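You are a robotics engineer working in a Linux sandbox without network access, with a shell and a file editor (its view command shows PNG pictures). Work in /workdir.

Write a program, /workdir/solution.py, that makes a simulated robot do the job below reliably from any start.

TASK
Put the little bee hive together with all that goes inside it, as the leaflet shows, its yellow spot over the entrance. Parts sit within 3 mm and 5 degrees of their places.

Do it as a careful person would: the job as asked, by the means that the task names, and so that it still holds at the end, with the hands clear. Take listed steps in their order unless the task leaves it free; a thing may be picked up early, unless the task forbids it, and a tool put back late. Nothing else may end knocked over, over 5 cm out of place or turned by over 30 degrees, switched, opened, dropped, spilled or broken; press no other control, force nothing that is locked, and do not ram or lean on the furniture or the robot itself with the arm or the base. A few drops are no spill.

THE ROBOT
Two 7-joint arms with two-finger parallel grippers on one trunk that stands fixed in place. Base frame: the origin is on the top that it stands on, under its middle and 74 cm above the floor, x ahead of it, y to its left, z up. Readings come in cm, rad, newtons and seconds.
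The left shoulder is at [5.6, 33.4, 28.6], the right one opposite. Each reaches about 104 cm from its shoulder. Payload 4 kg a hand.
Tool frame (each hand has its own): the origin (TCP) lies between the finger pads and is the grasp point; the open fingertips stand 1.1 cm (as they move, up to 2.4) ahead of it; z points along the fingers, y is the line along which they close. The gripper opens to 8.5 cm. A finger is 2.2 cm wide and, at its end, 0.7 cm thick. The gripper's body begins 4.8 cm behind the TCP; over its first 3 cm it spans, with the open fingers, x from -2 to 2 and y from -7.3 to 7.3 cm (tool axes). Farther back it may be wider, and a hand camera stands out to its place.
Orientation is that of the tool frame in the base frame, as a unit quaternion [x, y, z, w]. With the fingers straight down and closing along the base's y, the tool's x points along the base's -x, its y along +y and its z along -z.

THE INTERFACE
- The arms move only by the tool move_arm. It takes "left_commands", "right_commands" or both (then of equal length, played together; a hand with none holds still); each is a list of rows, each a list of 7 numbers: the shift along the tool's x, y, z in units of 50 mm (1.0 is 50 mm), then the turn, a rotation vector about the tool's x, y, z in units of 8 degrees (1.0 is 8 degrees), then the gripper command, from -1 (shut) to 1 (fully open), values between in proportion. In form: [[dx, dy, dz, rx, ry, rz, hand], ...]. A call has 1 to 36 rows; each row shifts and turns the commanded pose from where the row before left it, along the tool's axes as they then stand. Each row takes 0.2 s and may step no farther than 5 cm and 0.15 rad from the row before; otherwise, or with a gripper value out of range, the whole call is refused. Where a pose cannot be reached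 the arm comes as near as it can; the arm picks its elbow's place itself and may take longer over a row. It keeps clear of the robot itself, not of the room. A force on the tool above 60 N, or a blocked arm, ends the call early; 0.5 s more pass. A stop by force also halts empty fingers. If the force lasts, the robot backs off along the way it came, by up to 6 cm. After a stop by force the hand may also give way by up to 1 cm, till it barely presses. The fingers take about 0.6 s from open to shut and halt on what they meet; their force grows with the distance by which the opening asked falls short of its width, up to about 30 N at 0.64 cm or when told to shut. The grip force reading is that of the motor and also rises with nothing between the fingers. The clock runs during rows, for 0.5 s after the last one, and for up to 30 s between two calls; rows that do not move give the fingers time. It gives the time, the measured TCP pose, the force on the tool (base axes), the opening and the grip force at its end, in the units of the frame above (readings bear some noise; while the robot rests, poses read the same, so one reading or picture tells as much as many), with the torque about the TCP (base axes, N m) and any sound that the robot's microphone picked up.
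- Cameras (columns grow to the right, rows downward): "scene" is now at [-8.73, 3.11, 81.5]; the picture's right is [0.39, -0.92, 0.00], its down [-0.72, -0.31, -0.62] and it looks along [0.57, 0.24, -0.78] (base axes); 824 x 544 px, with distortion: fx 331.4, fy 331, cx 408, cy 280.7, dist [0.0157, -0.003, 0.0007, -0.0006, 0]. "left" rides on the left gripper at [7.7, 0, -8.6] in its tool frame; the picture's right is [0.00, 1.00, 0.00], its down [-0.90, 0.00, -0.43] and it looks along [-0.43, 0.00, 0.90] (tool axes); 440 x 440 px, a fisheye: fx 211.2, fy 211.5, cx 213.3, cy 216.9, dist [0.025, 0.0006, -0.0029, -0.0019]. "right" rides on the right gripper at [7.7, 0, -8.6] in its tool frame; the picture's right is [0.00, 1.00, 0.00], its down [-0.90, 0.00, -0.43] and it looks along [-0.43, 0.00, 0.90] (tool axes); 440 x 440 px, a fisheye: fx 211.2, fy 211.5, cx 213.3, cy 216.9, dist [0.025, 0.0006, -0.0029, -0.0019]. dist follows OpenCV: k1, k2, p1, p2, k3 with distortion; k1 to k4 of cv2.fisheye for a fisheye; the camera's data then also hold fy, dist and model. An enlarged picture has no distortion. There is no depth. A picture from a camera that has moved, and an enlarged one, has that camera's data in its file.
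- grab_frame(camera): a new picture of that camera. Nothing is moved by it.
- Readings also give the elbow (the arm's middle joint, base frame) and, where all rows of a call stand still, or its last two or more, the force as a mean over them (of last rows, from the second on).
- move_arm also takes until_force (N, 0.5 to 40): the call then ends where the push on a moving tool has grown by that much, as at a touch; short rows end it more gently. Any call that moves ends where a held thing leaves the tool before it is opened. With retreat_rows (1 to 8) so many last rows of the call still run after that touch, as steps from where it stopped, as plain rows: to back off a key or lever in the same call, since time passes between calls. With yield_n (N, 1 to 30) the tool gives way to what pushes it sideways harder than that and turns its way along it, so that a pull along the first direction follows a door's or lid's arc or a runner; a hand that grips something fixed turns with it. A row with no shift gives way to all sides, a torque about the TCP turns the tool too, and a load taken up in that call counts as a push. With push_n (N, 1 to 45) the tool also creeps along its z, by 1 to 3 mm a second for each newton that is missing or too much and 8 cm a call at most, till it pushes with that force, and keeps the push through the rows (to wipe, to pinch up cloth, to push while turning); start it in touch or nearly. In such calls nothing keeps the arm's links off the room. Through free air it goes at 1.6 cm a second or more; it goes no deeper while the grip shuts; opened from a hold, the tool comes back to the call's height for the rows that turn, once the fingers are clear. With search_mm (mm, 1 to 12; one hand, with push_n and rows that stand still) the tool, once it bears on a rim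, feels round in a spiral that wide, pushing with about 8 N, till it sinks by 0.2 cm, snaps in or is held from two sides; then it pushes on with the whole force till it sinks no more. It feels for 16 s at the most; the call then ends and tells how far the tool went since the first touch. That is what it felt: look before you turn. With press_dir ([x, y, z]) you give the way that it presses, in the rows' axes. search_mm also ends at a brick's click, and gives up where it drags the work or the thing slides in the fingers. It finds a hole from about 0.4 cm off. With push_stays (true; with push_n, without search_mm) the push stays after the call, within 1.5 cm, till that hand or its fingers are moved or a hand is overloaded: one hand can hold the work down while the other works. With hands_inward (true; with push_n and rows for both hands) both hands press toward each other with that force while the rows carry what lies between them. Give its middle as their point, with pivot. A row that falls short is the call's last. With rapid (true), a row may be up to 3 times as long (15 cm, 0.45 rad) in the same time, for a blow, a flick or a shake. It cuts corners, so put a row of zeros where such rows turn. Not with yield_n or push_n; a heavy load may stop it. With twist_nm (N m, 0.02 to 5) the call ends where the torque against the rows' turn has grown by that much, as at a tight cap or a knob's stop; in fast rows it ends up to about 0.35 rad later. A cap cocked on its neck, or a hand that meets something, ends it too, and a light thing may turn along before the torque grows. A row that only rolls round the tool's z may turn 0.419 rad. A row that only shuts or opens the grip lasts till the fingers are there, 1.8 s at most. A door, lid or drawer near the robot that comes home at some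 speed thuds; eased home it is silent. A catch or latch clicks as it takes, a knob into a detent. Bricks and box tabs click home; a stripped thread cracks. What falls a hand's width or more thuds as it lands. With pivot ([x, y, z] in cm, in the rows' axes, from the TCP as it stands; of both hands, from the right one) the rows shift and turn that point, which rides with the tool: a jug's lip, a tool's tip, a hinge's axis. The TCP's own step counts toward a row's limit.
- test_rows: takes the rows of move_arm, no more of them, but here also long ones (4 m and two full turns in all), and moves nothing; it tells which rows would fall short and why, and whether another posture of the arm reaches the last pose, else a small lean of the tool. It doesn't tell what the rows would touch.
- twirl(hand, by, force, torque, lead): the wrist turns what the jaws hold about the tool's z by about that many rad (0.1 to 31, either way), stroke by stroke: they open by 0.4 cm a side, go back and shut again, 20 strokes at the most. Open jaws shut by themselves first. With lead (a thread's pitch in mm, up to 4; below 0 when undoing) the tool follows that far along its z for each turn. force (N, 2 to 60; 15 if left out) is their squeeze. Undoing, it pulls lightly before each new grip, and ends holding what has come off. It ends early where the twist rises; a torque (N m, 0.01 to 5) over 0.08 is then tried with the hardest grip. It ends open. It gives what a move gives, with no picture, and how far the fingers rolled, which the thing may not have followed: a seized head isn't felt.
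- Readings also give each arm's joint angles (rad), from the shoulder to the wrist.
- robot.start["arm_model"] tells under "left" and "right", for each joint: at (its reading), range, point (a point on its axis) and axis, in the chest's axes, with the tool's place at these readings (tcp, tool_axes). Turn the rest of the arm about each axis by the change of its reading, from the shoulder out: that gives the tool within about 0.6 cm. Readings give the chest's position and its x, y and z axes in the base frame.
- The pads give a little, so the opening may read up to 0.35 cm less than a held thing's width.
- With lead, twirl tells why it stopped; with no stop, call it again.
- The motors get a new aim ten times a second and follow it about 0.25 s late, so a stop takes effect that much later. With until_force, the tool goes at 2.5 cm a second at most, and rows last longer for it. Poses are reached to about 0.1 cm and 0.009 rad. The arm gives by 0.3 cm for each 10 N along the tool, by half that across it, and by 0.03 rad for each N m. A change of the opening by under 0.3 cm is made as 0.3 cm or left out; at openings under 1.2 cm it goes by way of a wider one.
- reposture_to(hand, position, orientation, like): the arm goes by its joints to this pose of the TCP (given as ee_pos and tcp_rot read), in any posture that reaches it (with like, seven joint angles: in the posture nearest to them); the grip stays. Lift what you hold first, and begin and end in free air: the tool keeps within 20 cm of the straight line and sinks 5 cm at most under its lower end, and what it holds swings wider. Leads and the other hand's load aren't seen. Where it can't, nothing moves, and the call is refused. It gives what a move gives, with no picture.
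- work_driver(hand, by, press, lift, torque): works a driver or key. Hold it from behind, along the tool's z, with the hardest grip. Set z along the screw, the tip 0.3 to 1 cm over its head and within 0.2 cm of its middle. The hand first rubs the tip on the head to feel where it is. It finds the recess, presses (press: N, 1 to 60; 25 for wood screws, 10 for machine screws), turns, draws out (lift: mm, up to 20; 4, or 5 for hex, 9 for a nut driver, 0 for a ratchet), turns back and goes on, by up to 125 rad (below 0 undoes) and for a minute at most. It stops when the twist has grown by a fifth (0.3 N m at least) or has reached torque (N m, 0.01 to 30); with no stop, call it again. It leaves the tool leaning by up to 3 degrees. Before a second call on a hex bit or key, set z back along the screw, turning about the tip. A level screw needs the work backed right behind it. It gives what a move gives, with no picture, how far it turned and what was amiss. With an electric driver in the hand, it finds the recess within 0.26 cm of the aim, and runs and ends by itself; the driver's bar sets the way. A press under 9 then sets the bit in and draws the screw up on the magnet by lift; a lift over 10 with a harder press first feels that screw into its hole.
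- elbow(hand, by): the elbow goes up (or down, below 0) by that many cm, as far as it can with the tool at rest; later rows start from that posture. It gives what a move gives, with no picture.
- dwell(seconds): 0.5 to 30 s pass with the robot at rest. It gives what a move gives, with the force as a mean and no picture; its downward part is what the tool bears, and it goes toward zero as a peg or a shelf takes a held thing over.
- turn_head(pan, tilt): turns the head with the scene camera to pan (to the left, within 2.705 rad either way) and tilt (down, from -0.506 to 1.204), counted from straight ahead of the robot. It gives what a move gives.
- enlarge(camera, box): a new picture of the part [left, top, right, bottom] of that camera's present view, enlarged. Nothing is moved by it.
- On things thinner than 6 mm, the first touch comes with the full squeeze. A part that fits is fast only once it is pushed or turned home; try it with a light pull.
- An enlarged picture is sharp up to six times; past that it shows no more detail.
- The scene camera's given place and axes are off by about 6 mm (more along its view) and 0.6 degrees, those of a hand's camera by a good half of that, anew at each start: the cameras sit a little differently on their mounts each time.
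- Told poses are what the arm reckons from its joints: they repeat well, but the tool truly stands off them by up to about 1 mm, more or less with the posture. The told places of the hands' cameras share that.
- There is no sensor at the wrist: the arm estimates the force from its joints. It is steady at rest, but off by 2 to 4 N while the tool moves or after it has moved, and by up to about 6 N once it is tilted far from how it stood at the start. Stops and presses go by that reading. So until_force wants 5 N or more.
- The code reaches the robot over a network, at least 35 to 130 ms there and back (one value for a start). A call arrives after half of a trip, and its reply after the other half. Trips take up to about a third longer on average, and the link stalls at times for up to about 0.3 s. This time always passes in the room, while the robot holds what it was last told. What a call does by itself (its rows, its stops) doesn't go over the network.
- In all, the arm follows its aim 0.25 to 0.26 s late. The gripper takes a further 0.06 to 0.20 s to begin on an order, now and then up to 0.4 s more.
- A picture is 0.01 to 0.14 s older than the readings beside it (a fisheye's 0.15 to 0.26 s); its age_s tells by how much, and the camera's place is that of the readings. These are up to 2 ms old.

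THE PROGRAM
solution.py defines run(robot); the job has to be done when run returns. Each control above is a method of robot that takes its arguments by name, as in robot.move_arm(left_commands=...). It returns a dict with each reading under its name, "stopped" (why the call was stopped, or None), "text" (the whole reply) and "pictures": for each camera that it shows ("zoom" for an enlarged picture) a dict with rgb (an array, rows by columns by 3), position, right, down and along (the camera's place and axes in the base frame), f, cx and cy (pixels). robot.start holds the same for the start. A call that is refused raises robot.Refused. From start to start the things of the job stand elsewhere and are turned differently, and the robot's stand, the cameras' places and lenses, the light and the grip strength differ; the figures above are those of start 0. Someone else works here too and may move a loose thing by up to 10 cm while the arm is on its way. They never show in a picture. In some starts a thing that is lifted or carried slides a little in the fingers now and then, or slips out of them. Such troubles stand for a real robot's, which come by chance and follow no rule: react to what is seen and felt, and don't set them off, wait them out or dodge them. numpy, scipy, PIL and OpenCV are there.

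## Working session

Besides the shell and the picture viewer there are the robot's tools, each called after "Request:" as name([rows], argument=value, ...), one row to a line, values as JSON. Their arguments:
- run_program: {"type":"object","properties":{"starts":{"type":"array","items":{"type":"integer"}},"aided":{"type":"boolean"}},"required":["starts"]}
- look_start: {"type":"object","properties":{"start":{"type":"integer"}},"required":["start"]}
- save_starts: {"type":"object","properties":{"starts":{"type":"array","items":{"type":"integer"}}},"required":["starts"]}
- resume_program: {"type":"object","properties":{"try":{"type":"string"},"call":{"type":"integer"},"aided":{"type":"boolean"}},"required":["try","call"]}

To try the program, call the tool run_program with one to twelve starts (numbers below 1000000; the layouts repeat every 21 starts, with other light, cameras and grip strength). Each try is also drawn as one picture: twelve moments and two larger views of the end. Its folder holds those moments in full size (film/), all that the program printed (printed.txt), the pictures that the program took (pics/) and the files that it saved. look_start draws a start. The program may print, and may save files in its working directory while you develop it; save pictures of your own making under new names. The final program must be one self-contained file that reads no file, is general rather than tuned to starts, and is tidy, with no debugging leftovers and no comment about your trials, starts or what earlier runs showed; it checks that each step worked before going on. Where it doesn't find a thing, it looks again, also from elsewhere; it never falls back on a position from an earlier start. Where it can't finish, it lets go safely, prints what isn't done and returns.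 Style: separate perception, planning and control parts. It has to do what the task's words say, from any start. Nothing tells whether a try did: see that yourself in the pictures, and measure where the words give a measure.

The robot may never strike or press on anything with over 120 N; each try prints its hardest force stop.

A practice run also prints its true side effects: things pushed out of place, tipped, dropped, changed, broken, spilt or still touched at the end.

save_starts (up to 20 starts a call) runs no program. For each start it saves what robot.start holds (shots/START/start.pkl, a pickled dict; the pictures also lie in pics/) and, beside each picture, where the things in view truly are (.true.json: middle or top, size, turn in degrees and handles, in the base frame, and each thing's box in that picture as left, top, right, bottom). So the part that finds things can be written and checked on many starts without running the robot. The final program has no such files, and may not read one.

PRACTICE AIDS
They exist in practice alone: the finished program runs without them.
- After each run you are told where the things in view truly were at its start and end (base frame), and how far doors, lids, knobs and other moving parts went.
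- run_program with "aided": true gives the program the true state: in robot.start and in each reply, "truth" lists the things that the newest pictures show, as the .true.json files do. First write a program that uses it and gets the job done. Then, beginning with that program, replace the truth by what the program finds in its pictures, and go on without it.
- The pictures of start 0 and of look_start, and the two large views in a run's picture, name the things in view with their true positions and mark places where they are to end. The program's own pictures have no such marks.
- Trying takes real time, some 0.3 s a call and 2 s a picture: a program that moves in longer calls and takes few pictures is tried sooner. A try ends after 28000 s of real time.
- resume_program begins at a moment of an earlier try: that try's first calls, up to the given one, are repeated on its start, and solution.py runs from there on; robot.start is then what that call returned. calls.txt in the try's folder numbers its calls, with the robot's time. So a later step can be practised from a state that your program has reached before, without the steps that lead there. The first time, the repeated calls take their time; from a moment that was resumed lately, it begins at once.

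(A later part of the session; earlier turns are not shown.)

```bash
cd /workdir; cat src/f_planning.py
```

```text
# ======================================================================== planning

class Setback(Exception):
    """Something went wrong that another attempt may mend."""


class Impasse(Exception):
    """The job cannot be taken further."""


@dataclass(frozen=True)
class Step:
    """A part, what bears it, its seat there, how far above the seat the two first meet and the push that it needs."""
    kind: str
    base: str
    seat: tuple
    entry: float
    press: float = 0.0


STEPS = (
    Step("block", "floor", (4.55, ENTRANCE, 1.2), 1.4),
    Step("body", "floor", (-1.25, 0, 2.6), 0.95),
    Step("excluder", "body", (0, GROOVE, -1.4), 11.4),
    *(Step("frame", "body", (0, slot, 0.8), 9.2) for slot in FRAME_SLOTS),
    Step("feeder", "body", (0, FEEDER_SLOT, 3.4), 7.3),
    Step("fondant", "feeder", (0, 0, 0.35), 7.15),
    Step("crown", "body", (0, 0, 10), 0.9),
    Step("cork", "crown", (0, BIG_HOLE, 1.1), 0.7, press=14),
    Step("plug", "crown", (0, SMALL_HOLE, -0.7), 2.5, press=14),
    Step("roof", "crown", (0, 0, -0.8), 4.5),
)

# ------------------------------------------------------------------------ grips

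TILTS = np.radians([0, 8, -8, 15, -15, 23, -23, 32, -32, 45, -45])
FAN = np.radians(np.arange(0, 360, 15))
DIAMETERS = [np.array([-np.sin(angle), np.cos(angle), 0]) for angle in FAN[:12]]


@dataclass(frozen=True, eq=False)
class Grip:
    """In a part's frame: the tool, the way that it comes in, the width between the pads, and how poor a choice it is."""
    tool: np.ndarray
    way: np.ndarray
    width: float
    cost: float


@dataclass(frozen=True)
class Handling:
    grips: list  # with which the part can be put in
    pinches: list  # with which it can be taken up when it has fallen over, to be handed on
    spins: int = 2  # how many ways round it fits
    release: float = 1.2  # how far the fingers open to let go
    soft: bool = False


def pinch(point, axis, angle, beyond, width):
    """The tool closing along an axis and turned about it, with its fingertips so far beyond a point."""
    ahead = X if axis[2] else -Z
    tool = pose(turn=axis * angle) @ pose(turn=np.c_[np.cross(axis, ahead), axis, ahead])
    return shifted(tool, point + tool[:3, 2] * (beyond - fingertip(width)))


def from_above(spots, width, depths, tilts=TILTS, cost=0.0):
    """Grips at points of a part's top, each with its line of closing; the fingers reach down to the depths."""
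    beyond = lambda depth, tilt: (depth / 2 - 1.1 * abs(np.sin(tilt))) / np.cos(tilt)
    return [Grip(pinch(spot - Z * depth / 2, side * axis, tilt, beyond(depth, tilt), width),
                 -Z, width, cost + 4 * abs(tilt) + 1.5 * min(rank, 2) + 3 * shallow)
            for (rank, (spot, axis)), (shallow, depth), tilt, side
            in product(enumerate(spots), enumerate(depths), tilts, SIDES)]


def all_round(spots, width, beyonds, angles=FAN, cost=0.0):
    """Grips at points within a part from all sides of the line of closing; the fingers reach so far beyond them."""
    tools = [(pinch(spot, side * axis, angle, beyond, width), shallow)
             for (spot, axis), (shallow, beyond), angle, side in product(spots, enumerate(beyonds), angles, SIDES)]
    return [Grip(tool, tool[:3, 2], width, cost + 2 * shallow) for tool, shallow in tools]


def walls(x, y, z):
    return ((-x, 0, z), X), ((x, 0, z), X), ((0, -y, z), Y), ((0, y, z), Y)


def over_walls(x, y, z):
    return [(spot, Z) for spot, _ in walls(x, y, z)]


def along_x(xs, z, axis):
    return [((x, 0, z), axis) for x in xs]


def along_y(ys, z, axis):
    return [((0, y, z), axis) for y in ys]


def across(z):
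    return [(z * Z, axis) for axis in DIAMETERS]


FLAT = FAN[[6, 18]]
HANDLING = {
    "block": Handling(
        from_above(along_y((0, -1.5, 1.5), 1.4, X), 1.2, (1.2, 0.9)),
        all_round(along_x((0,), 0.7, Y), 6.0, (0.3, 0)) + all_round(along_x((-0.7, 0.7), 0.7, Y), 6.0, (0.3, 0), cost=2)
        + all_round(along_y((-2, 2), 0.7, Z), 1.4, (0.3, 0), cost=1)
        + all_round(along_y((-2, 2), 0.7, X), 1.2, (0.3, 0), cost=1), release=0.8),
    "body": Handling(
        from_above(walls(5.8, 8.9, 10), 1.2, (3.2, 2.6)), all_round(walls(5.8, 8.9, 1.5), 1.2, (1.5, 0)), spins=1),
    "excluder": Handling(
        from_above(along_x((0, -2.5, 2.5, -4.3, 4.3), 12.1, Y), 0.4, (2.4, 1.4)),
        all_round([spot for z in (1.2, 6, 11) for spot in along_x((-4, 4), z, Y)], 0.4, (1,))),
    "frame": Handling(
        from_above(along_x((0, -2.5, 2.5), 10.1, Y), 1.4, (1.7, 1.1, 0.6)),
        all_round([spot for z in (0.5, 4, 9.2) for spot in along_x((-4.4, 4.4), z, Y)], 1.4, (1,))
        + all_round(along_x((-4.5, 4.5), 4, X), 0.53, (-0.25,), FLAT)
        + all_round(along_x((0, -2.7, 2.7), 0.3, Z), 0.6, (-0.25,), FLAT, cost=1)
        + all_round(along_x((-2.7, 2.7), 9.35, Z), 1.5, (-0.25,), FLAT), release=0.4),
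    "feeder": Handling(
        from_above(along_x((0, -2, 2), 7.5, Y), 4.2, (1.6, 0.8))
        + from_above(along_x((-5.2, 5.2), 7.5, X), 1.0, (1.3, 0.9), cost=6),
        all_round(along_x((-3.5, 3.5), 3, Y), 4.2, (1, 0)) + all_round(along_x((-3.5, 3.5), 3.75, Z), 7.5, (1, 0), cost=1),
        release=0.6),
    "fondant": Handling(
        from_above(along_x((0, -2, 2), 6.8, Y), 3.2, (1.7, 1.0)),
        all_round(along_x((-2.8, 2.8), 2.5, Y), 3.2, (1, 0)) + all_round(along_x((-2.8, 2.8), 3.4, Z), 6.8, (1, 0), cost=1),
        release=0.3, soft=True),
    "crown": Handling(
        from_above(walls(6.1, 9.2, 3.7), 0.6, (1.7, 1.3)),
        all_round(walls(6.1, 9.2, 0), 0.6, (1, 0.4)) + all_round(over_walls(6.1, 9.2, 1.85), 3.7, (1.2,)), spins=1),
    "cork": Handling(
        from_above(across(2.1), 3.2, (1.15, 0.8), TILTS[:7]), all_round(across(1.4), 3.2, (0.5, 0.3)), spins=4, release=0.8),
    "plug": Handling(
        from_above(across(3.8), 2.2, (1.1, 0.8), TILTS[:7]),
        all_round(across(1.2), 1.2, (0.6, 0.1)) + all_round(across(1.0), 1.2, (0.3,), cost=2), spins=4, release=0.8),
    "roof": Handling(
        from_above(along_y((0,), 7.2, X), 1.76, (1.8, 1.3)),
        all_round(walls(6.9, 10, 1.5), 0.6, (1.5, 0)) + all_round(over_walls(6.9, 10, 2.58), 5.17, (1.2,))),
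}

# ------------------------------------------------------------------------ plans

HOVER, STAGE = 2.5, 9.0  # fingertips off a part, and off one that the other hand holds
LIFT, APPROACH = 4.0, 2.5  # a part off its place, and over its entry
EMPTY_ROOM, LOADED_ROOM = 4.0, 2.4  # round a hand on its way
EASY_REACH = 69.0  # ahead of the robot, with the fingers straight down
MEETING_POINTS = list(product((48, 55), (-10, 0, 10), (24, 30, 36)))
MEETING_TURNS = Rotation.random(2000, 0).as_matrix()
SHOVES = [(*shift, 0) for distance in (4, 8, 13) for shift in circle(distance, corners=12)]
SHOVING_TOOLS = [tool_pose((0, 0, 0), np.array([*lean, 0, roll])) for roll in steps(2.4, 0.8)
                 for lean in ((0, 0), *circle(0.3, corners=8), *circle(0.6, corners=8))]


def miss_of(thing, seat):
    """How a part stands off a pose: the shift of its top, its tilt and its turn."""
    local = inverse(seat) @ thing.pose
    turn = 0.0 if thing.kind in ROUND else np.arctan2(local[1, 0], local[0, 0])
    period = 2 * np.pi / HANDLING[thing.kind].spins
    return transform(local, thing.shape.top) - thing.shape.top, tilt_of(local), abs((turn + period / 2) % period - period / 2)


def seated(thing, seat, slack=1.0):
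    shift, tilt, turn = miss_of(thing, seat)
    return max(length(shift[:2]) / 0.26, abs(shift[2]) / 0.2, tilt / 0.065, turn / 0.065) < slack


def strain(hand, tool):
    """How awkward a pose is for the arm."""
    angles = lean_and_roll(tool)
    return max(length(wrist_of(tool) - shoulder(hand)) - 66, 0) / 3 + 0.1 * angles[3] ** 2 + length(angles[:3]) ** 2


def cheapest_first(options):
    return [option for _, option in sorted(options, key=lambda each: each[0])]


def station(point, roll, height):
    """A pose from which a hand's camera looks down on a point."""
    return pose((point[0] - (1 if roll else 5), point[1], height), -0.21 * Y) @ pose(turn=roll * Z) @ FACING


def route(hand, start, end, load, obstacles, room, rise=0.0):
    """Waypoints straight up, across and straight down: the lowest way that leaves room, or None."""
    raised = lambda tool, height: shifted(tool, Z * max(height - tool[2, 3], 0))
    first = start[2, 3] + rise
    for margin, height in product((room, room / 2, room / 5), min(first, end[2, 3]) + np.arange(0, 29, 1.5)):
        up, over = raised(start, max(height, first)), raised(end, height)
        count = 3 + int(length(over[:3, 3] - up[:3, 3]) / 2.5 + 8 * angle_between(up, over))
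        way = [between(up, over, share) for share in np.linspace(0, 1, count)]
        reached = [within_reach(hand, tool) for tool in way]
        if reached[-1 if up[2, 3] == start[2, 3] else 0] and reached == sorted(reached) \
                and all(gap(load(tool), obstacles, margin + 0.1) >= margin for tool in way[1:]):
            return [up, over, end]
    return None


@dataclass(eq=False)
class Plan:
    """How one hand takes a part to a place: its seat, where the other hand takes it over, or a roomier spot."""
    thing: Thing
    hand: str
    grip: Grip
    base: Thing
    place: np.ndarray = None  # in the base's frame
    entry: float = 0.0
    press: float = 0.0
    opening: float = FULL_OPENING
    taker: "Plan" = None

    @property
    def grasp(self):
        return self.thing.pose @ self.grip.tool

    @property
    def released(self):
        """The opening with which the fingers let go."""
        return np.clip(self.grip.width + HANDLING[self.thing.kind].release, 1.6, FULL_OPENING)

    def drawn_back(self, tool, room=HOVER):
        """The tool, drawn back from where it grips until the fingertips are so far off the part."""
        way, tips = self.grip.way, [(side * 1.1, 0, fingertip(self.grip.width)) for side in SIDES]
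        depth = (transform(self.grip.tool, tips) @ way).max() - (self.thing.shape.corners @ way).min()
        return tool @ pose(-self.grip.tool[:3, :3].T @ way * (depth + HOVER) - Z * (room - HOVER))

    def clear(self, tool, opening, obstacles, margin):
        """Whether the hand has room at a grip and on its way in or out."""
        back = self.drawn_back(tool)
        return all(gap(hand_solids(tool + (back - tool) * share, opening), obstacles, margin + 0.1) > margin
                   for share in (0, 0.3, 0.6, 1))

    def seat(self, height=0.0):
        return shifted(self.base.pose @ self.place, Z * height)

    def tool(self, height=0.0):
        return self.seat(height) @ self.grip.tool

    def load(self, tool):
        return [*hand_solids(tool, self.grip.width), (self.thing.shape, tool @ inverse(self.grip.tool))]


class Planner:
    """Chooses grips, places and where to look from."""

    def __init__(self, scene):
        self.scene = scene
        self.tried = []  # a grip that has been used on the present part is a second choice

    def obstacles(self, *left_out):
        return [*solids_of(without(self.scene.things, *left_out)), (KEEP_OUT, self.scene.one("board").pose)]

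    def watcher(self, hand):
        """The other hand at its post."""
        return hand_solids(self.post(other_hand(hand)), FULL_OPENING)

    def around(self, plan):
        """What the hand and its load have to keep clear of."""
        return self.obstacles(plan.thing) + self.watcher(plan.hand)

    def steps_left(self):
        kinds = [step.kind for step in STEPS]
        built = [thing.kind for thing in self.scene.hive]
        return [step for k, step in enumerate(STEPS) if kinds[:k + 1].count(step.kind) > built.count(step.kind)]

    def parts_for(self, step):
        """The loose parts for a step, the nearest to the hive first; one that lies on the hive has to go first."""
        parts = sorted((thing for thing in self.scene.loose if thing.kind == step.kind),
                       key=lambda thing: length(thing.middle - self.scene.hive[0].middle))
        return parts[:1] if self.scene.on_hive(parts[0]) else parts

    def seat(self, step):
        return self.scene.one(step.base).pose @ pose(step.seat)

    def plan(self, step):
        """The best plan for a step: with one hand, else with two, else by way of another spot, else None."""
        plan = next((plan for plans, thing in product((self.direct, self.relays, self.detours), self.parts_for(step))
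                     for plan in plans(step, thing)), None)
        self.tried += [plan.grip] if plan else []
        return plan

    def grasps(self, thing, grips):
        """The hands and grips with which a part is within reach, each with its cost."""
        aside = thing.middle[1] - self.scene.hive[0].middle[1]
        for (hand, side), grip in product(HANDS.items(), grips):
            tool = thing.pose @ grip.tool
            if tool[2, 2] < -0.2 and within_reach(hand, tool) and within_reach(hand, shifted(tool, Z * (LIFT + 2))):
                yield grip.cost + strain(hand, tool) + max(-aside * side - 8, 0) / 3 + self.tried.count(grip), hand, grip

    def finishes(self, step, thing, hand, grip):
        """The plans in which a hand with this grip reaches the seat, each with its cost."""
        spins = HANDLING[step.kind].spins
        for spin in np.arange(spins) * 2 * np.pi / spins:
            plan = Plan(thing, hand, grip, self.scene.one(step.base), pose(step.seat, Z * spin), step.entry, step.press)
            if within_reach(hand, plan.tool()) and within_reach(hand, plan.tool(step.entry + 2 * APPROACH)):
                yield strain(hand, plan.tool()), plan

    def direct(self, step, thing):
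        for plan in cheapest_first((cost + more + 0.5 * angle_between(plan.grasp, plan.tool()), plan)
                                   for cost, hand, grip in self.grasps(thing, HANDLING[step.kind].grips)
                                   for more, plan in self.finishes(step, thing, hand, grip)):
            if self.drop(plan) is not None and self.can_take(plan) \
                    and self.can_carry(plan, plan.grasp, plan.tool(plan.entry + APPROACH), LIFT):
                yield plan

    def lifts(self, thing):
        """The plans, as yet without a place, in which a hand takes a part up in any way."""
        handling = HANDLING[thing.kind]
        return filter(self.can_take, cheapest_first(
            (cost, Plan(thing, hand, grip, self.scene.one("board")))
            for cost, hand, grip in self.grasps(thing, handling.pinches + handling.grips)))

    def relays(self, step, thing):
        for giver in islice(self.lifts(thing), 16):
            for giver.taker in islice(self.takers(step, giver, giver.grasp), 3):
                if self.meet(giver, giver.taker):
                    yield giver

    def detours(self, step, thing):
        """The plans in which a part is set down on a free spot from which it can go on."""
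        lifts, spot = list(islice(self.lifts(thing), 8)), self.free_spots(thing)[0]
        for lie in sorted(thing.shape.lies, key=lambda lie: -lie[2, :3] @ thing.pose[2, :3])[:3] if lifts else ():
            lie = shifted(lie, -transform(lie, thing.shape.middle) * (1, 1, 0))
            places = [pose(spot, Z * turn) @ lie for turn in FAN[::3]]
            places.sort(key=lambda place: angle_between(place, thing.pose))
            plans = (replace(plan, place=inverse(plan.base.pose) @ place) for place, plan in product(places, lifts))
            plan = next(filter(self.can_set_down, plans), None)
            if plan and self.goes_on(step, thing, plan.seat()):
                yield plan

    def goes_on(self, step, thing, place):
        """Whether a part could be put in if it lay at a place."""
        before, thing.pose = thing.pose, place
        found = any(chain(self.direct(step, thing), self.relays(step, thing)))
        thing.pose = before
        return found

    def takers(self, step, giver, tool):
        """The plans in which the other hand takes a part from one that holds it with its tool at a pose."""
        holding = hand_solids(tool, giver.grip.width)
        for plan in cheapest_first((grip.cost + cost, plan) for grip in HANDLING[step.kind].grips
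                                   for cost, plan in self.finishes(step, giver.thing, other_hand(giver.hand), grip)):
            if giver.clear(tool, giver.released, hand_solids(plan.grasp, plan.grip.width), 0.35) \
                    and self.open_for(plan, holding, 0.35) and self.drop(plan) is not None:
                yield plan

    def meet(self, giver, taker):
        """Gives the giver a place in the air at which both hands have room. False if there is none."""
        options, turns = [], MEETING_TURNS
        for plan in (giver, taker):
            ways = turns @ plan.grip.tool[:3, 2]
            turns = turns[(ways[:, 2] < 0.1) & (ways[:, 1] * HANDS[plan.hand] < -0.3)]
        for turn, point in product(turns, MEETING_POINTS):
            frame = pose(point - turn @ giver.thing.shape.middle, turn)
            tools = [(plan, frame @ plan.grip.tool) for plan in (giver, taker)]
            if all(within_reach(plan.hand, tool) and within_reach(plan.hand, plan.drawn_back(tool, STAGE))
                   for plan, tool in tools):
                options.append((sum(strain(plan.hand, tool) for plan, tool in tools) + point[2] / 20, frame))
        obstacles = {giver: self.around(giver), taker: self.obstacles(taker.thing)}
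        roomy = (frame for frame in cheapest_first(options)
                 if all(gap(plan.load(frame @ plan.grip.tool), obstacles[plan], 4) == 4 for plan in obstacles))
        for frame in islice(roomy, 4):
            giver.place, took = inverse(giver.base.pose) @ frame, frame @ taker.grip.tool
            if self.can_carry(giver, giver.grasp, giver.tool(), LIFT) \
                    and self.can_carry(taker, took, taker.tool(taker.entry + APPROACH), 0) \
                    and self.can_travel(taker, taker.drawn_back(took, STAGE), giver.load(giver.tool())) \
                    and self.can_travel(replace(giver, opening=FULL_OPENING), giver.drawn_back(giver.tool(), STAGE),
                                        taker.load(took)):
                return True
        return False

    def can_take(self, plan):
        return self.open_for(plan, self.around(plan), 0.04) \
            and self.can_travel(plan, plan.drawn_back(plan.grasp), self.watcher(plan.hand) + solids_of([plan.thing]))

    def can_set_down(self, plan):
        return within_reach(plan.hand, plan.tool()) and plan.clear(plan.tool(), plan.released, self.around(plan), 0.04) \
            and self.can_carry(plan, plan.grasp, plan.tool(LIFT), LIFT)

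    def can_travel(self, plan, end, others):
        return route(plan.hand, self.post(plan.hand), end, lambda tool: hand_solids(tool, plan.opening),
                     self.obstacles(plan.thing) + others, EMPTY_ROOM) is not None

    def can_carry(self, plan, start, end, rise):
        return route(plan.hand, start, end, plan.load, self.around(plan), LOADED_ROOM, rise) is not None

    @staticmethod
    def open_for(plan, obstacles, margin):
        """Gives a plan the widest opening that has room on the way in. False if there is none."""
        fits = lambda room: plan.clear(plan.grasp, plan.grip.width + room, obstacles, margin)
        if not (fits(0.35) and plan.clear(plan.grasp, plan.grip.width + 0.35, solids_of([plan.thing]), 0.04)):
            return False
        plan.opening = plan.grip.width + next((room for room in (2.0, 1.4, 0.9, 0.6) if fits(room) and fits(1.3 * room)
                                               and plan.grip.width + room <= FULL_OPENING), 0.35)
        return True

    def drop(self, plan):
        """How far above its seat a part has to be let go for the fingers to stay clear; None if too far."""
        obstacles, most = self.obstacles(plan.thing), 0.2 if plan.press else 0.4 * plan.entry
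        clear = lambda height: all(gap(hand_solids(plan.tool(height), opening), obstacles, 0.2) > 0.06
                                   for opening in (plan.released, plan.grip.width))
        return next(height for height in (*np.arange(0, most, 0.1), most) if clear(height)) if clear(most) else None

    def rooms(self, thing, spots):
        """How far each spot is from the other things that rise above it; tall ones count as nearer."""
        taken = np.concatenate([transform(other.pose, other.shape.skin[::2]) for other in without(self.scene.things, thing)])
        lines = taken - spots[:, None]
        return np.where(lines[..., 2] > 0.3, length(lines[..., :2]) - 0.3 * lines[..., 2], np.inf).min(1)

    def free_spots(self, thing):
        """Spots on the board for a part, those with the most room and within easy reach first."""
        board = self.scene.one("board")
        spots = grid(bounds(board.shape.corners[:, :2], -2 - thing.shape.radius / 2), 1.5).reshape(-1, 2)
        spots = transform(board.pose, np.c_[spots, np.full(len(spots), BOARD_HEIGHT)])
        return spots[np.argsort(0.3 * np.maximum(spots[:, 0] - EASY_REACH, 0) - self.rooms(thing, spots))]

    def resting_place(self, plan):
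        """The tool's pose with which a held part stands upright on the best spot that the hand reaches."""
        tools = (pose(spot, plan.seat()[:3, :3]) @ plan.grip.tool for spot in self.free_spots(plan.thing))
        return next(tool for tool in tools if within_reach(plan.hand, shifted(tool, Z * 12)))

    def shove(self, thing):
        """A hand and the waypoints along which its shut fingers push a hemmed-in part to more room, or None."""
        foot = np.append(thing.middle[:2], thing.corners[:, 2].min())
        low, high = bounds(self.scene.hive[0].corners if foot[2] > 8 else self.scene.one("board").corners, -3)
        shifts = np.array([shift for shift in SHOVES if ((low < foot + shift) & (foot + shift < high))[:2].all()] or [0 * Z])
        ends, obstacles = foot + shifts, self.obstacles(thing)
        costs = 0.2 * length(shifts) + np.maximum(ends[:, 0] - EASY_REACH, 0) - np.minimum(self.rooms(thing, ends), 7)
        room = lambda shift: gap([(thing.shape, shifted(thing.pose, shift + 0.2 * Z))], obstacles, 0)
        least = room(0 * Z) - 0.1
        free = [shift for shift in shifts[np.argsort(costs)] if min(map(room, np.linspace(0 * Z, shift, 12))) > least]
        return next((push for height in np.arange(0, np.ptp(thing.corners[:, 2]) / 2, 2) for shift in free
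                     for push in self.pushes(thing, foot + Z * height, shift)), None)

    def pushes(self, thing, foot, shift):
        """The hands and waypoints with which shut fingers come down behind a part, push it and go up again."""
        way = unit(shift)
        behind = foot + way * (((thing.corners - foot) @ way).min() - 1.5)
        reach = pose(-Z * (np.ptp(thing.corners[:, 2]) + HOVER))
        options = []
        for hand, tool in product(HANDS, SHOVING_TOOLS):
            start = shifted(tool, behind - tool[:3, 2] * fingertip(0) + Z * (0.2 + np.abs(tool[2, :2]) @ (1.1, 0.7)))
            end = shifted(start, shift + 0.6 * way)
            path = [start @ reach, start, end, shifted(end, -way) @ reach]
            if all(within_reach(hand, tool) for tool in path):
                options.append((strain(hand, start), (hand, path)))
        for hand, path in cheapest_first(options):
            around = self.obstacles(thing) + self.watcher(hand)
            legs = zip(path, path[1:], (around + solids_of([thing]), around, around))
            if all(gap(hand_solids(tool, 0), obstacles, 0.2) > 0.1
                   for one, other, obstacles in legs for tool in np.linspace(other, one, 6)):
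                yield hand, path

    def post(self, hand):
        """Where an idle hand watches the hive from."""
        side, middle = HANDS[hand], self.scene.hive[0].middle
        return pose((middle[0] - 6, middle[1] + 28.5 * side, 34), -0.26 * Y) @ pose(turn=-0.96 * side * X) @ FACING

    def lookout(self, hand, point, roll):
        """The pose nearest over a point from which a hand can look down on it."""
        height = self.scene.corners[:, 2].max() + 10
        poses = (station(point + (shoulder(hand) - point) * share, roll, height) for share in np.arange(0, 0.6, 0.04))
        return next((tool for tool in poses if within_reach(hand, tool)), self.post(hand))
```

```bash
cd /workdir; cat src/g_control.py; sed -n 1,200p src/h_job.py
```

```text
# ======================================================================== control

FAST, CARRYING, GENTLE, CREEPING = 4.8, 3.0, 1.0, 0.25  # cm a row


class Rig:
    """Moves the arms and the fingers and takes the pictures."""

    def __init__(self, robot):
        self.robot, self.reading = robot, robot.start
        self.opening = dict.fromkeys(HANDS, FULL_OPENING)
        self.aim = {hand: self.tool(hand) for hand in HANDS}  # the orientation last commanded
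        pictures = robot.start["pictures"]
        self.lenses = {camera: Lens(pictures[camera]) for camera in (*HANDS, "scene")}
        self.mounts = {hand: inverse(self.tool(hand)) @ camera_pose(pictures[hand]) for hand in HANDS}
        self.head = camera_pose(pictures["scene"])

    def tool(self, hand):
        return pose(self.reading[f"{hand}_ee_pos"], Rotation.from_quat(self.reading[f"{hand}_tcp_rot"]).as_matrix())

    def width(self, hand):
        return self.reading[f"{hand}_grip_width"]

    def force(self, hand):
        return np.array(self.reading[f"{hand}_ft_force"])

    def still_row(self, hand):
        return [0.0] * 6 + [2 * self.opening[hand] / FULL_OPENING - 1]

    def rows(self, hand, waypoints, speed):
        """Eased rows from the present pose through the waypoints, and the orientation that each commands."""
        here, aim = self.tool(hand), self.aim[hand]
        lag = pose(turn=here[:3, :3].T @ aim[:3, :3])
        rows, last = [], here
        for goal in waypoints:
            sweep = length(lean_and_roll(goal) - lean_and_roll(here))
            effort = max(length(goal[:3, 3] - here[:3, 3]) / speed, sweep / min(0.115, speed / 25))
            count = int(np.ceil(1.5 * effort)) if effort > 1 else 1
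            for share in np.arange(1, count + 1) / count:
                point = between(here, goal, share * share * (3 - 2 * share))
                shift = aim[:3, :3].T @ (point[:3, 3] - last[:3, 3])
                turn = turn_of(inverse(aim) @ point @ lag)
                last, aim = point, point @ lag
                rows.append(([*map(float, shift / 5), *map(float, np.degrees(turn) / 8), self.still_row(hand)[6]], aim))
            here = goal
        return rows

    def move(self, paths, speed=FAST, guard=None, rest=0):
        """Takes hands through their waypoints. Returns why the move was stopped, or None."""
        plans = {hand: self.rows(hand, waypoints, speed) for hand, waypoints in paths.items()}
        count = max(map(len, plans.values())) + rest
        for hand, plan in plans.items():
            plan += [(self.still_row(hand), plan[-1][1])] * (count - len(plan))
        for first in range(0, count, 36):
            batch = {hand: plan[first:first + 36] for hand, plan in plans.items()}
            self.reading = self.robot.move_arm(
                **{f"{hand}_commands": [row for row, _ in plan] for hand, plan in batch.items()},
                **({"until_force": guard} if guard else {}))
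            stopped = self.reading["stopped"]
            for hand, plan in batch.items():
                followed = not stopped and angle_between(plan[-1][1], self.tool(hand)) < 0.03
                self.aim[hand] = plan[-1][1] if followed else self.tool(hand)
            if stopped:
                return stopped
        return None

    def offset(self, hand, goal):
        """How far the tool is from a pose; a turn counts as the way of a point 10 cm out."""
        here = self.tool(hand)
        return length(goal[:3, 3] - here[:3, 3]) + 10 * angle_between(here, goal)

    def settle(self, hand, goal, point):
        """Works off the arm's friction until a point that rides with the tool is over where the goal puts it."""
        local = transform(inverse(goal), point)
        for _ in range(3):
            here = self.tool(hand)
            miss = point - transform(here, local)
            level = angle_between(here, goal) < 0.01
            if level and length(miss[:2]) < 0.05:
                break
            stopped = self.move({hand: [shifted(here, miss) if level else goal]}, GENTLE, rest=1)
            if stopped:
                return stopped
        return None

    def jaws(self, hand, opening):
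        self.opening[hand] = float(np.clip(opening, 0, FULL_OPENING))
        self.reading = self.robot.move_arm(**{f"{hand}_commands": [self.still_row(hand)]})

    def wound_up(self, hand):
        """Whether the shoulder has turned so far that the arm may no longer follow."""
        turn, lean = self.reading[f"{hand}_joint angles"][:2]
        return abs(turn) > 1.8 or lean < 0

    def park(self, hand):
        """Parks a hand in the posture with the elbow up and the wrist unwound."""
        goal = parked(hand)
        line = goal[:3, 3] - shoulder(hand)
        self.reading = self.robot.reposture_to(
            hand=hand, position=goal[:3, 3].tolist(),
            orientation=Rotation.from_matrix(goal[:3, :3]).as_quat().tolist(),
            like=[float(-HANDS[hand] * np.arctan2(line[1], line[0])), 0.2, 0.0, 1.55, 0.0, 1.1, 0.0])
        self.aim[hand] = self.tool(hand) if self.offset(hand, goal) > 0.6 else goal

    def face(self, point):
        """Turns the head to a point."""
        line = point - self.head[:3, 3]
        self.reading = self.robot.turn_head(pan=float(np.arctan2(point[1], point[0])),
                                            tilt=float(np.arctan2(-line[2], length(line[:2]))))
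        self.head = camera_pose(self.picture("scene"))

    def picture(self, camera, points=None):
        """A picture, enlarged to the points if any are given."""
        place = self.head if camera == "scene" else self.tool(camera) @ self.mounts[camera]
        window = None if points is None else self.lenses[camera].window(transform(inverse(place), points))
        if window is None:
            return self.robot.grab_frame(camera=camera)["pictures"][camera]
        return self.robot.enlarge(camera=camera, box=window)["pictures"]["zoom"]


# ======================================================================== the job

WORK_AREA = np.array([(39, -40, 0), (83, 64, 8)], float)  # the part of the table that both arms serve
ATTEMPTS, SPARE_ROUNDS = 14, 6
GUARD = 8.0  # N
GATE = 0.8  # a part over its entry, for the last look before it goes in
NUDGES = 0.08 * np.array([0 * X, -X, X, 0 * X, -Y, Y])  # off the seat, for one try after another
SWINGS = (0, 0.014, -0.014, 0.026, -0.026)  # of a part whose foot has caught in its guides


class Job:
    def __init__(self, robot):
        self.rig, self.scene = Rig(robot), Scene()
        self.planner = Planner(self.scene)
        self.hand = "left"  # the one at work
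        self.held = None  # the plan of the part that is in a hand
        self.home = None  # the tool's pose where it took that part up
        self.least_width = 0.0  # of the fingers while the part is between them
        self.rolls = cycle((0, 1.3, -1.3, 0.6, 1.9, -0.6))  # of the hand for one look after another
        self.doubts = []

    # -------------------------------------------------------------------- looking

    def look(self, camera, points=None):
        rig = self.rig
        solids = [solid for hand in HANDS for solid in hand_solids(rig.tool(hand), rig.width(hand), hand != camera)]
        limbs = np.concatenate([np.linspace(rig.reading[f"{hand}_elbow"], joint, 10) for hand in HANDS
                                for joint in (shoulder(hand), wrist_of(rig.tool(hand)))])
        return View(rig.picture(camera, points), self.scene.mounts[camera], solids, limbs)

    def look_at_seat(self, plan):
        """Views of a part and its seat from the hand at work, the idle hand and the head."""
        near = np.concatenate([plan.thing.corners, transform(plan.seat(plan.entry), plan.thing.shape.corners)])
        return [self.look(self.hand, box_round(near, 2)),
                self.look(other_hand(self.hand), box_round(np.concatenate([near, plan.base.corners]), 0.5)),
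                self.look("scene", box_round(np.concatenate([near, self.scene.hive[0].corners]), 0.5))]

    def clear_view(self):
        """Brings both arms up and aside, elbows high, and turns the head to the table."""
        rig = self.rig
        rig.move({hand: [shifted(rig.tool(hand), Z * (36 - rig.tool(hand)[2, 3])),
                         pose((48, 36 * side, 36), rig.tool(hand)[:3, :3])] for hand, side in HANDS.items()})
        for hand in HANDS:
            rig.park(hand)
        rig.face(WORK_AREA.mean(0))

    def survey(self):
        """Finds the whole kit: the large parts with the head, then all of it from above."""
        rig, scene = self.rig, self.scene
        area, views = WORK_AREA[:, :2], []
        for aside, height in ((21, 22), (13, 27), (29, 25)):
            head = self.look("scene", box_round(WORK_AREA))
            scene.discover([head], LANDMARKS, area)
            middle = np.mean(bounds(scene.corners) if len(scene.things) > 2 else WORK_AREA, 0)
            hands = []
            for roll in (0, 1.4, -1.4) if aside > 20 else (0, 1.4):
                rig.move({hand: [station(middle + Y * aside * side, roll * side, height)]
                          for hand, side in HANDS.items()}, rest=3)
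                hands += [self.look(hand) for hand in HANDS]
            scene.discover(hands, LANDMARKS, area)
            scene.calibrate(head, hands)
            views = [*views[:7], head, *hands]
            scene.discover(views, KIT, area)
            if not scene.missing(KIT):
                scene.refine(views)
                scene.hive = [scene.one("floor")]
                return
        raise Impasse("not found: " + ", ".join(scene.missing(KIT)))

    def search(self, thing, seat):
        """Finds a part that is not where it should be: round its last place first, then all over the board."""
        scene, last = self.scene, thing.middle
        thing.settled = False
        patches = transform(scene.one("board").pose, np.outer((-33, -11, 11, 33), Y))
        views = []
        for point, reach in ((last, 13), (last, 17), *((patch, 21) for patch in patches[length(patches - last).argsort()])):
            aside = point[1] - scene.hive[0].middle[1]
            self.take_turn(self.hand if aside * HANDS[self.hand] > -12 else other_hand(self.hand))
            area = scene.area(point, reach)
            region = box_round(np.c_[area, (0, 12)])
            views = views[:2] if point is last else []
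            for _ in range(2):
                self.travel(self.hand, self.planner.lookout(self.hand, point, next(self.rolls)), FULL_OPENING)
                views.append(self.look(self.hand, region))
            views += [self.look(other_hand(self.hand), region), self.look("scene", region)]
            if scene.hive_evidence(views) < SURE:
                scene.trace_hive(views)
            if scene.recover(views, thing, area, [thing.pose, seat()]):
                return
        raise Impasse(f"the {thing.kind} is nowhere to be seen")

    # -------------------------------------------------------------------- moving

    def check(self, stopped):
        """Notes where the held part has got to, and whether it is still held."""
        plan = self.held
        if plan and plan.hand == self.hand:
            plan.thing.pose = self.rig.tool(plan.hand) @ inverse(plan.grip.tool)
        if plan and (self.rig.width(plan.hand) < self.least_width or "left the tool" in (stopped or "")):
            self.held, plan.thing.gripped = None, False
            self.scene.let_fall(plan.thing)
            raise Setback("the part slipped out")

    def go(self, waypoints, speed, hand=None, rest=2):
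        stopped = self.rig.move({hand or self.hand: waypoints}, speed, rest=rest)
        self.check(stopped)
        if stopped:
            raise Setback(stopped)

    def feel_towards(self, goal, speed, guard=GUARD):
        """Moves until the hand or its load meets something. True if it got to the goal."""
        rig = self.rig
        before, last_stop = rig.force(self.hand), None
        for _ in range(3):
            stopped = rig.move({self.hand: [goal]}, speed, guard)
            self.check(stopped)
            if not stopped or length(rig.force(self.hand) - before) > 0.7 * guard \
                    or last_stop is not None and rig.offset(self.hand, last_stop) < 0.4:
                break
            last_stop = rig.tool(self.hand)
        return not stopped

    def rise(self, height, speed=GENTLE):
        self.go([shifted(self.rig.tool(self.hand), Z * height)], speed, rest=0)

    def way_to(self, hand, goal, load, room, rise=0.0):
        rig, other = self.rig, other_hand(hand)
        carried = self.held.thing if self.held and self.held.hand == hand else None
        way = route(hand, rig.tool(hand), goal, load,
                    self.planner.obstacles(carried) + hand_solids(rig.tool(other), rig.width(other)), room, rise)
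        if way is None:
            raise Setback("there is no way for the hand")
        return way

    def travel(self, hand, goal, opening):
        """Takes an empty hand to a pose, over everything in between."""
        rig, load = self.rig, lambda tool: hand_solids(tool, opening)
        if rig.wound_up(hand):
            self.go(self.way_to(hand, parked(hand), load, EMPTY_ROOM), CARRYING, hand)
            rig.park(hand)
        if rig.offset(hand, goal) > 1 or abs(rig.opening[hand] - opening) > 0.3:
            way = self.way_to(hand, goal, load, EMPTY_ROOM)
            rig.opening[hand] = opening
            self.go(way, FAST, hand, rest=3)

    def take_turn(self, hand):
        """Gives the work to one hand; the other goes to watch."""
        self.hand = hand
        self.travel(other_hand(hand), self.planner.post(other_hand(hand)), FULL_OPENING)

    def carry(self, goal):
        """Lifts the held part free, all the way with care where it is in the hive, and takes it to a pose."""
        part, top = self.held.thing, max(thing.corners[:, 2].max() for thing in self.scene.hive)
        height = max(2.0, (top + 0.5 - part.corners[:, 2].min()) * self.scene.on_hive(part))
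        if not self.feel_towards(shifted(self.rig.tool(self.hand), Z * height), GENTLE, 2 * GUARD):
            raise Setback("the part is stuck")
        rise = max(LIFT - height, 0) if self.home is not None else 0
        self.go(self.way_to(self.hand, goal, self.held.load, LOADED_ROOM, rise), CARRYING)
        if self.rig.offset(self.hand, goal) > 2:
            raise Setback("the arm falls short")

    # -------------------------------------------------------------------- taking

    def pick(self, plan):
        """Takes a part up. False if it turned out to lie elsewhere and needs a new plan."""
        scene, thing, planned = self.scene, plan.thing, plan.grasp
        self.take_turn(plan.hand)
        self.travel(self.hand, plan.drawn_back(planned), plan.opening)
        views = [self.look(self.hand, box_round(thing.corners, 3)), self.look("scene", box_round(scene.corners))]
        if not thing.settled or tilt_of(thing.pose) > 0.1:
            views += [self.look(camera, box_round(thing.corners, 5)) for camera in (other_hand(self.hand), "scene")]
        scene.refresh(views)
        if not scene.confirm(views, thing):
            raise Setback("the part is not where it was")
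        if length(plan.grasp[:3, 3] - planned[:3, 3]) > 1 or angle_between(plan.grasp, planned) > 0.15:
            return False
        self.grasp(plan)
        self.home = self.rig.tool(self.hand)
        return True

    def grasp(self, plan):
        """Brings the fingers round a part from just off it, sees that it is between them, and shuts them."""
        rig, thing = self.rig, plan.thing
        self.go([plan.drawn_back(plan.grasp)], 1.5 * GENTLE, rest=0)
        if rig.offset(self.hand, plan.drawn_back(plan.grasp)) > 1:
            raise Setback("the arm falls short")
        self.feel_towards(plan.grasp, GENTLE / 2)
        views = [self.look(self.hand, box_round(thing.corners, 2)), self.look("scene", box_round(thing.corners, 4))]
        if not self.scene.confirm(views, thing) or rig.offset(self.hand, plan.grasp) > 0.9:
            raise Setback("the part is not between the fingers")
        self.squeeze(plan.grip.width, HANDLING[thing.kind].soft)
        self.held, thing.settled, thing.gripped = plan, False, True

    def squeeze(self, width, soft):
        """Shuts the fingers on a part; on a soft one by small steps, and only until it is held."""
        rig = self.rig
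        for opening in np.arange(width + 0.31, width - 0.7, -0.31) if soft else (0,):
            rig.jaws(self.hand, opening)
```

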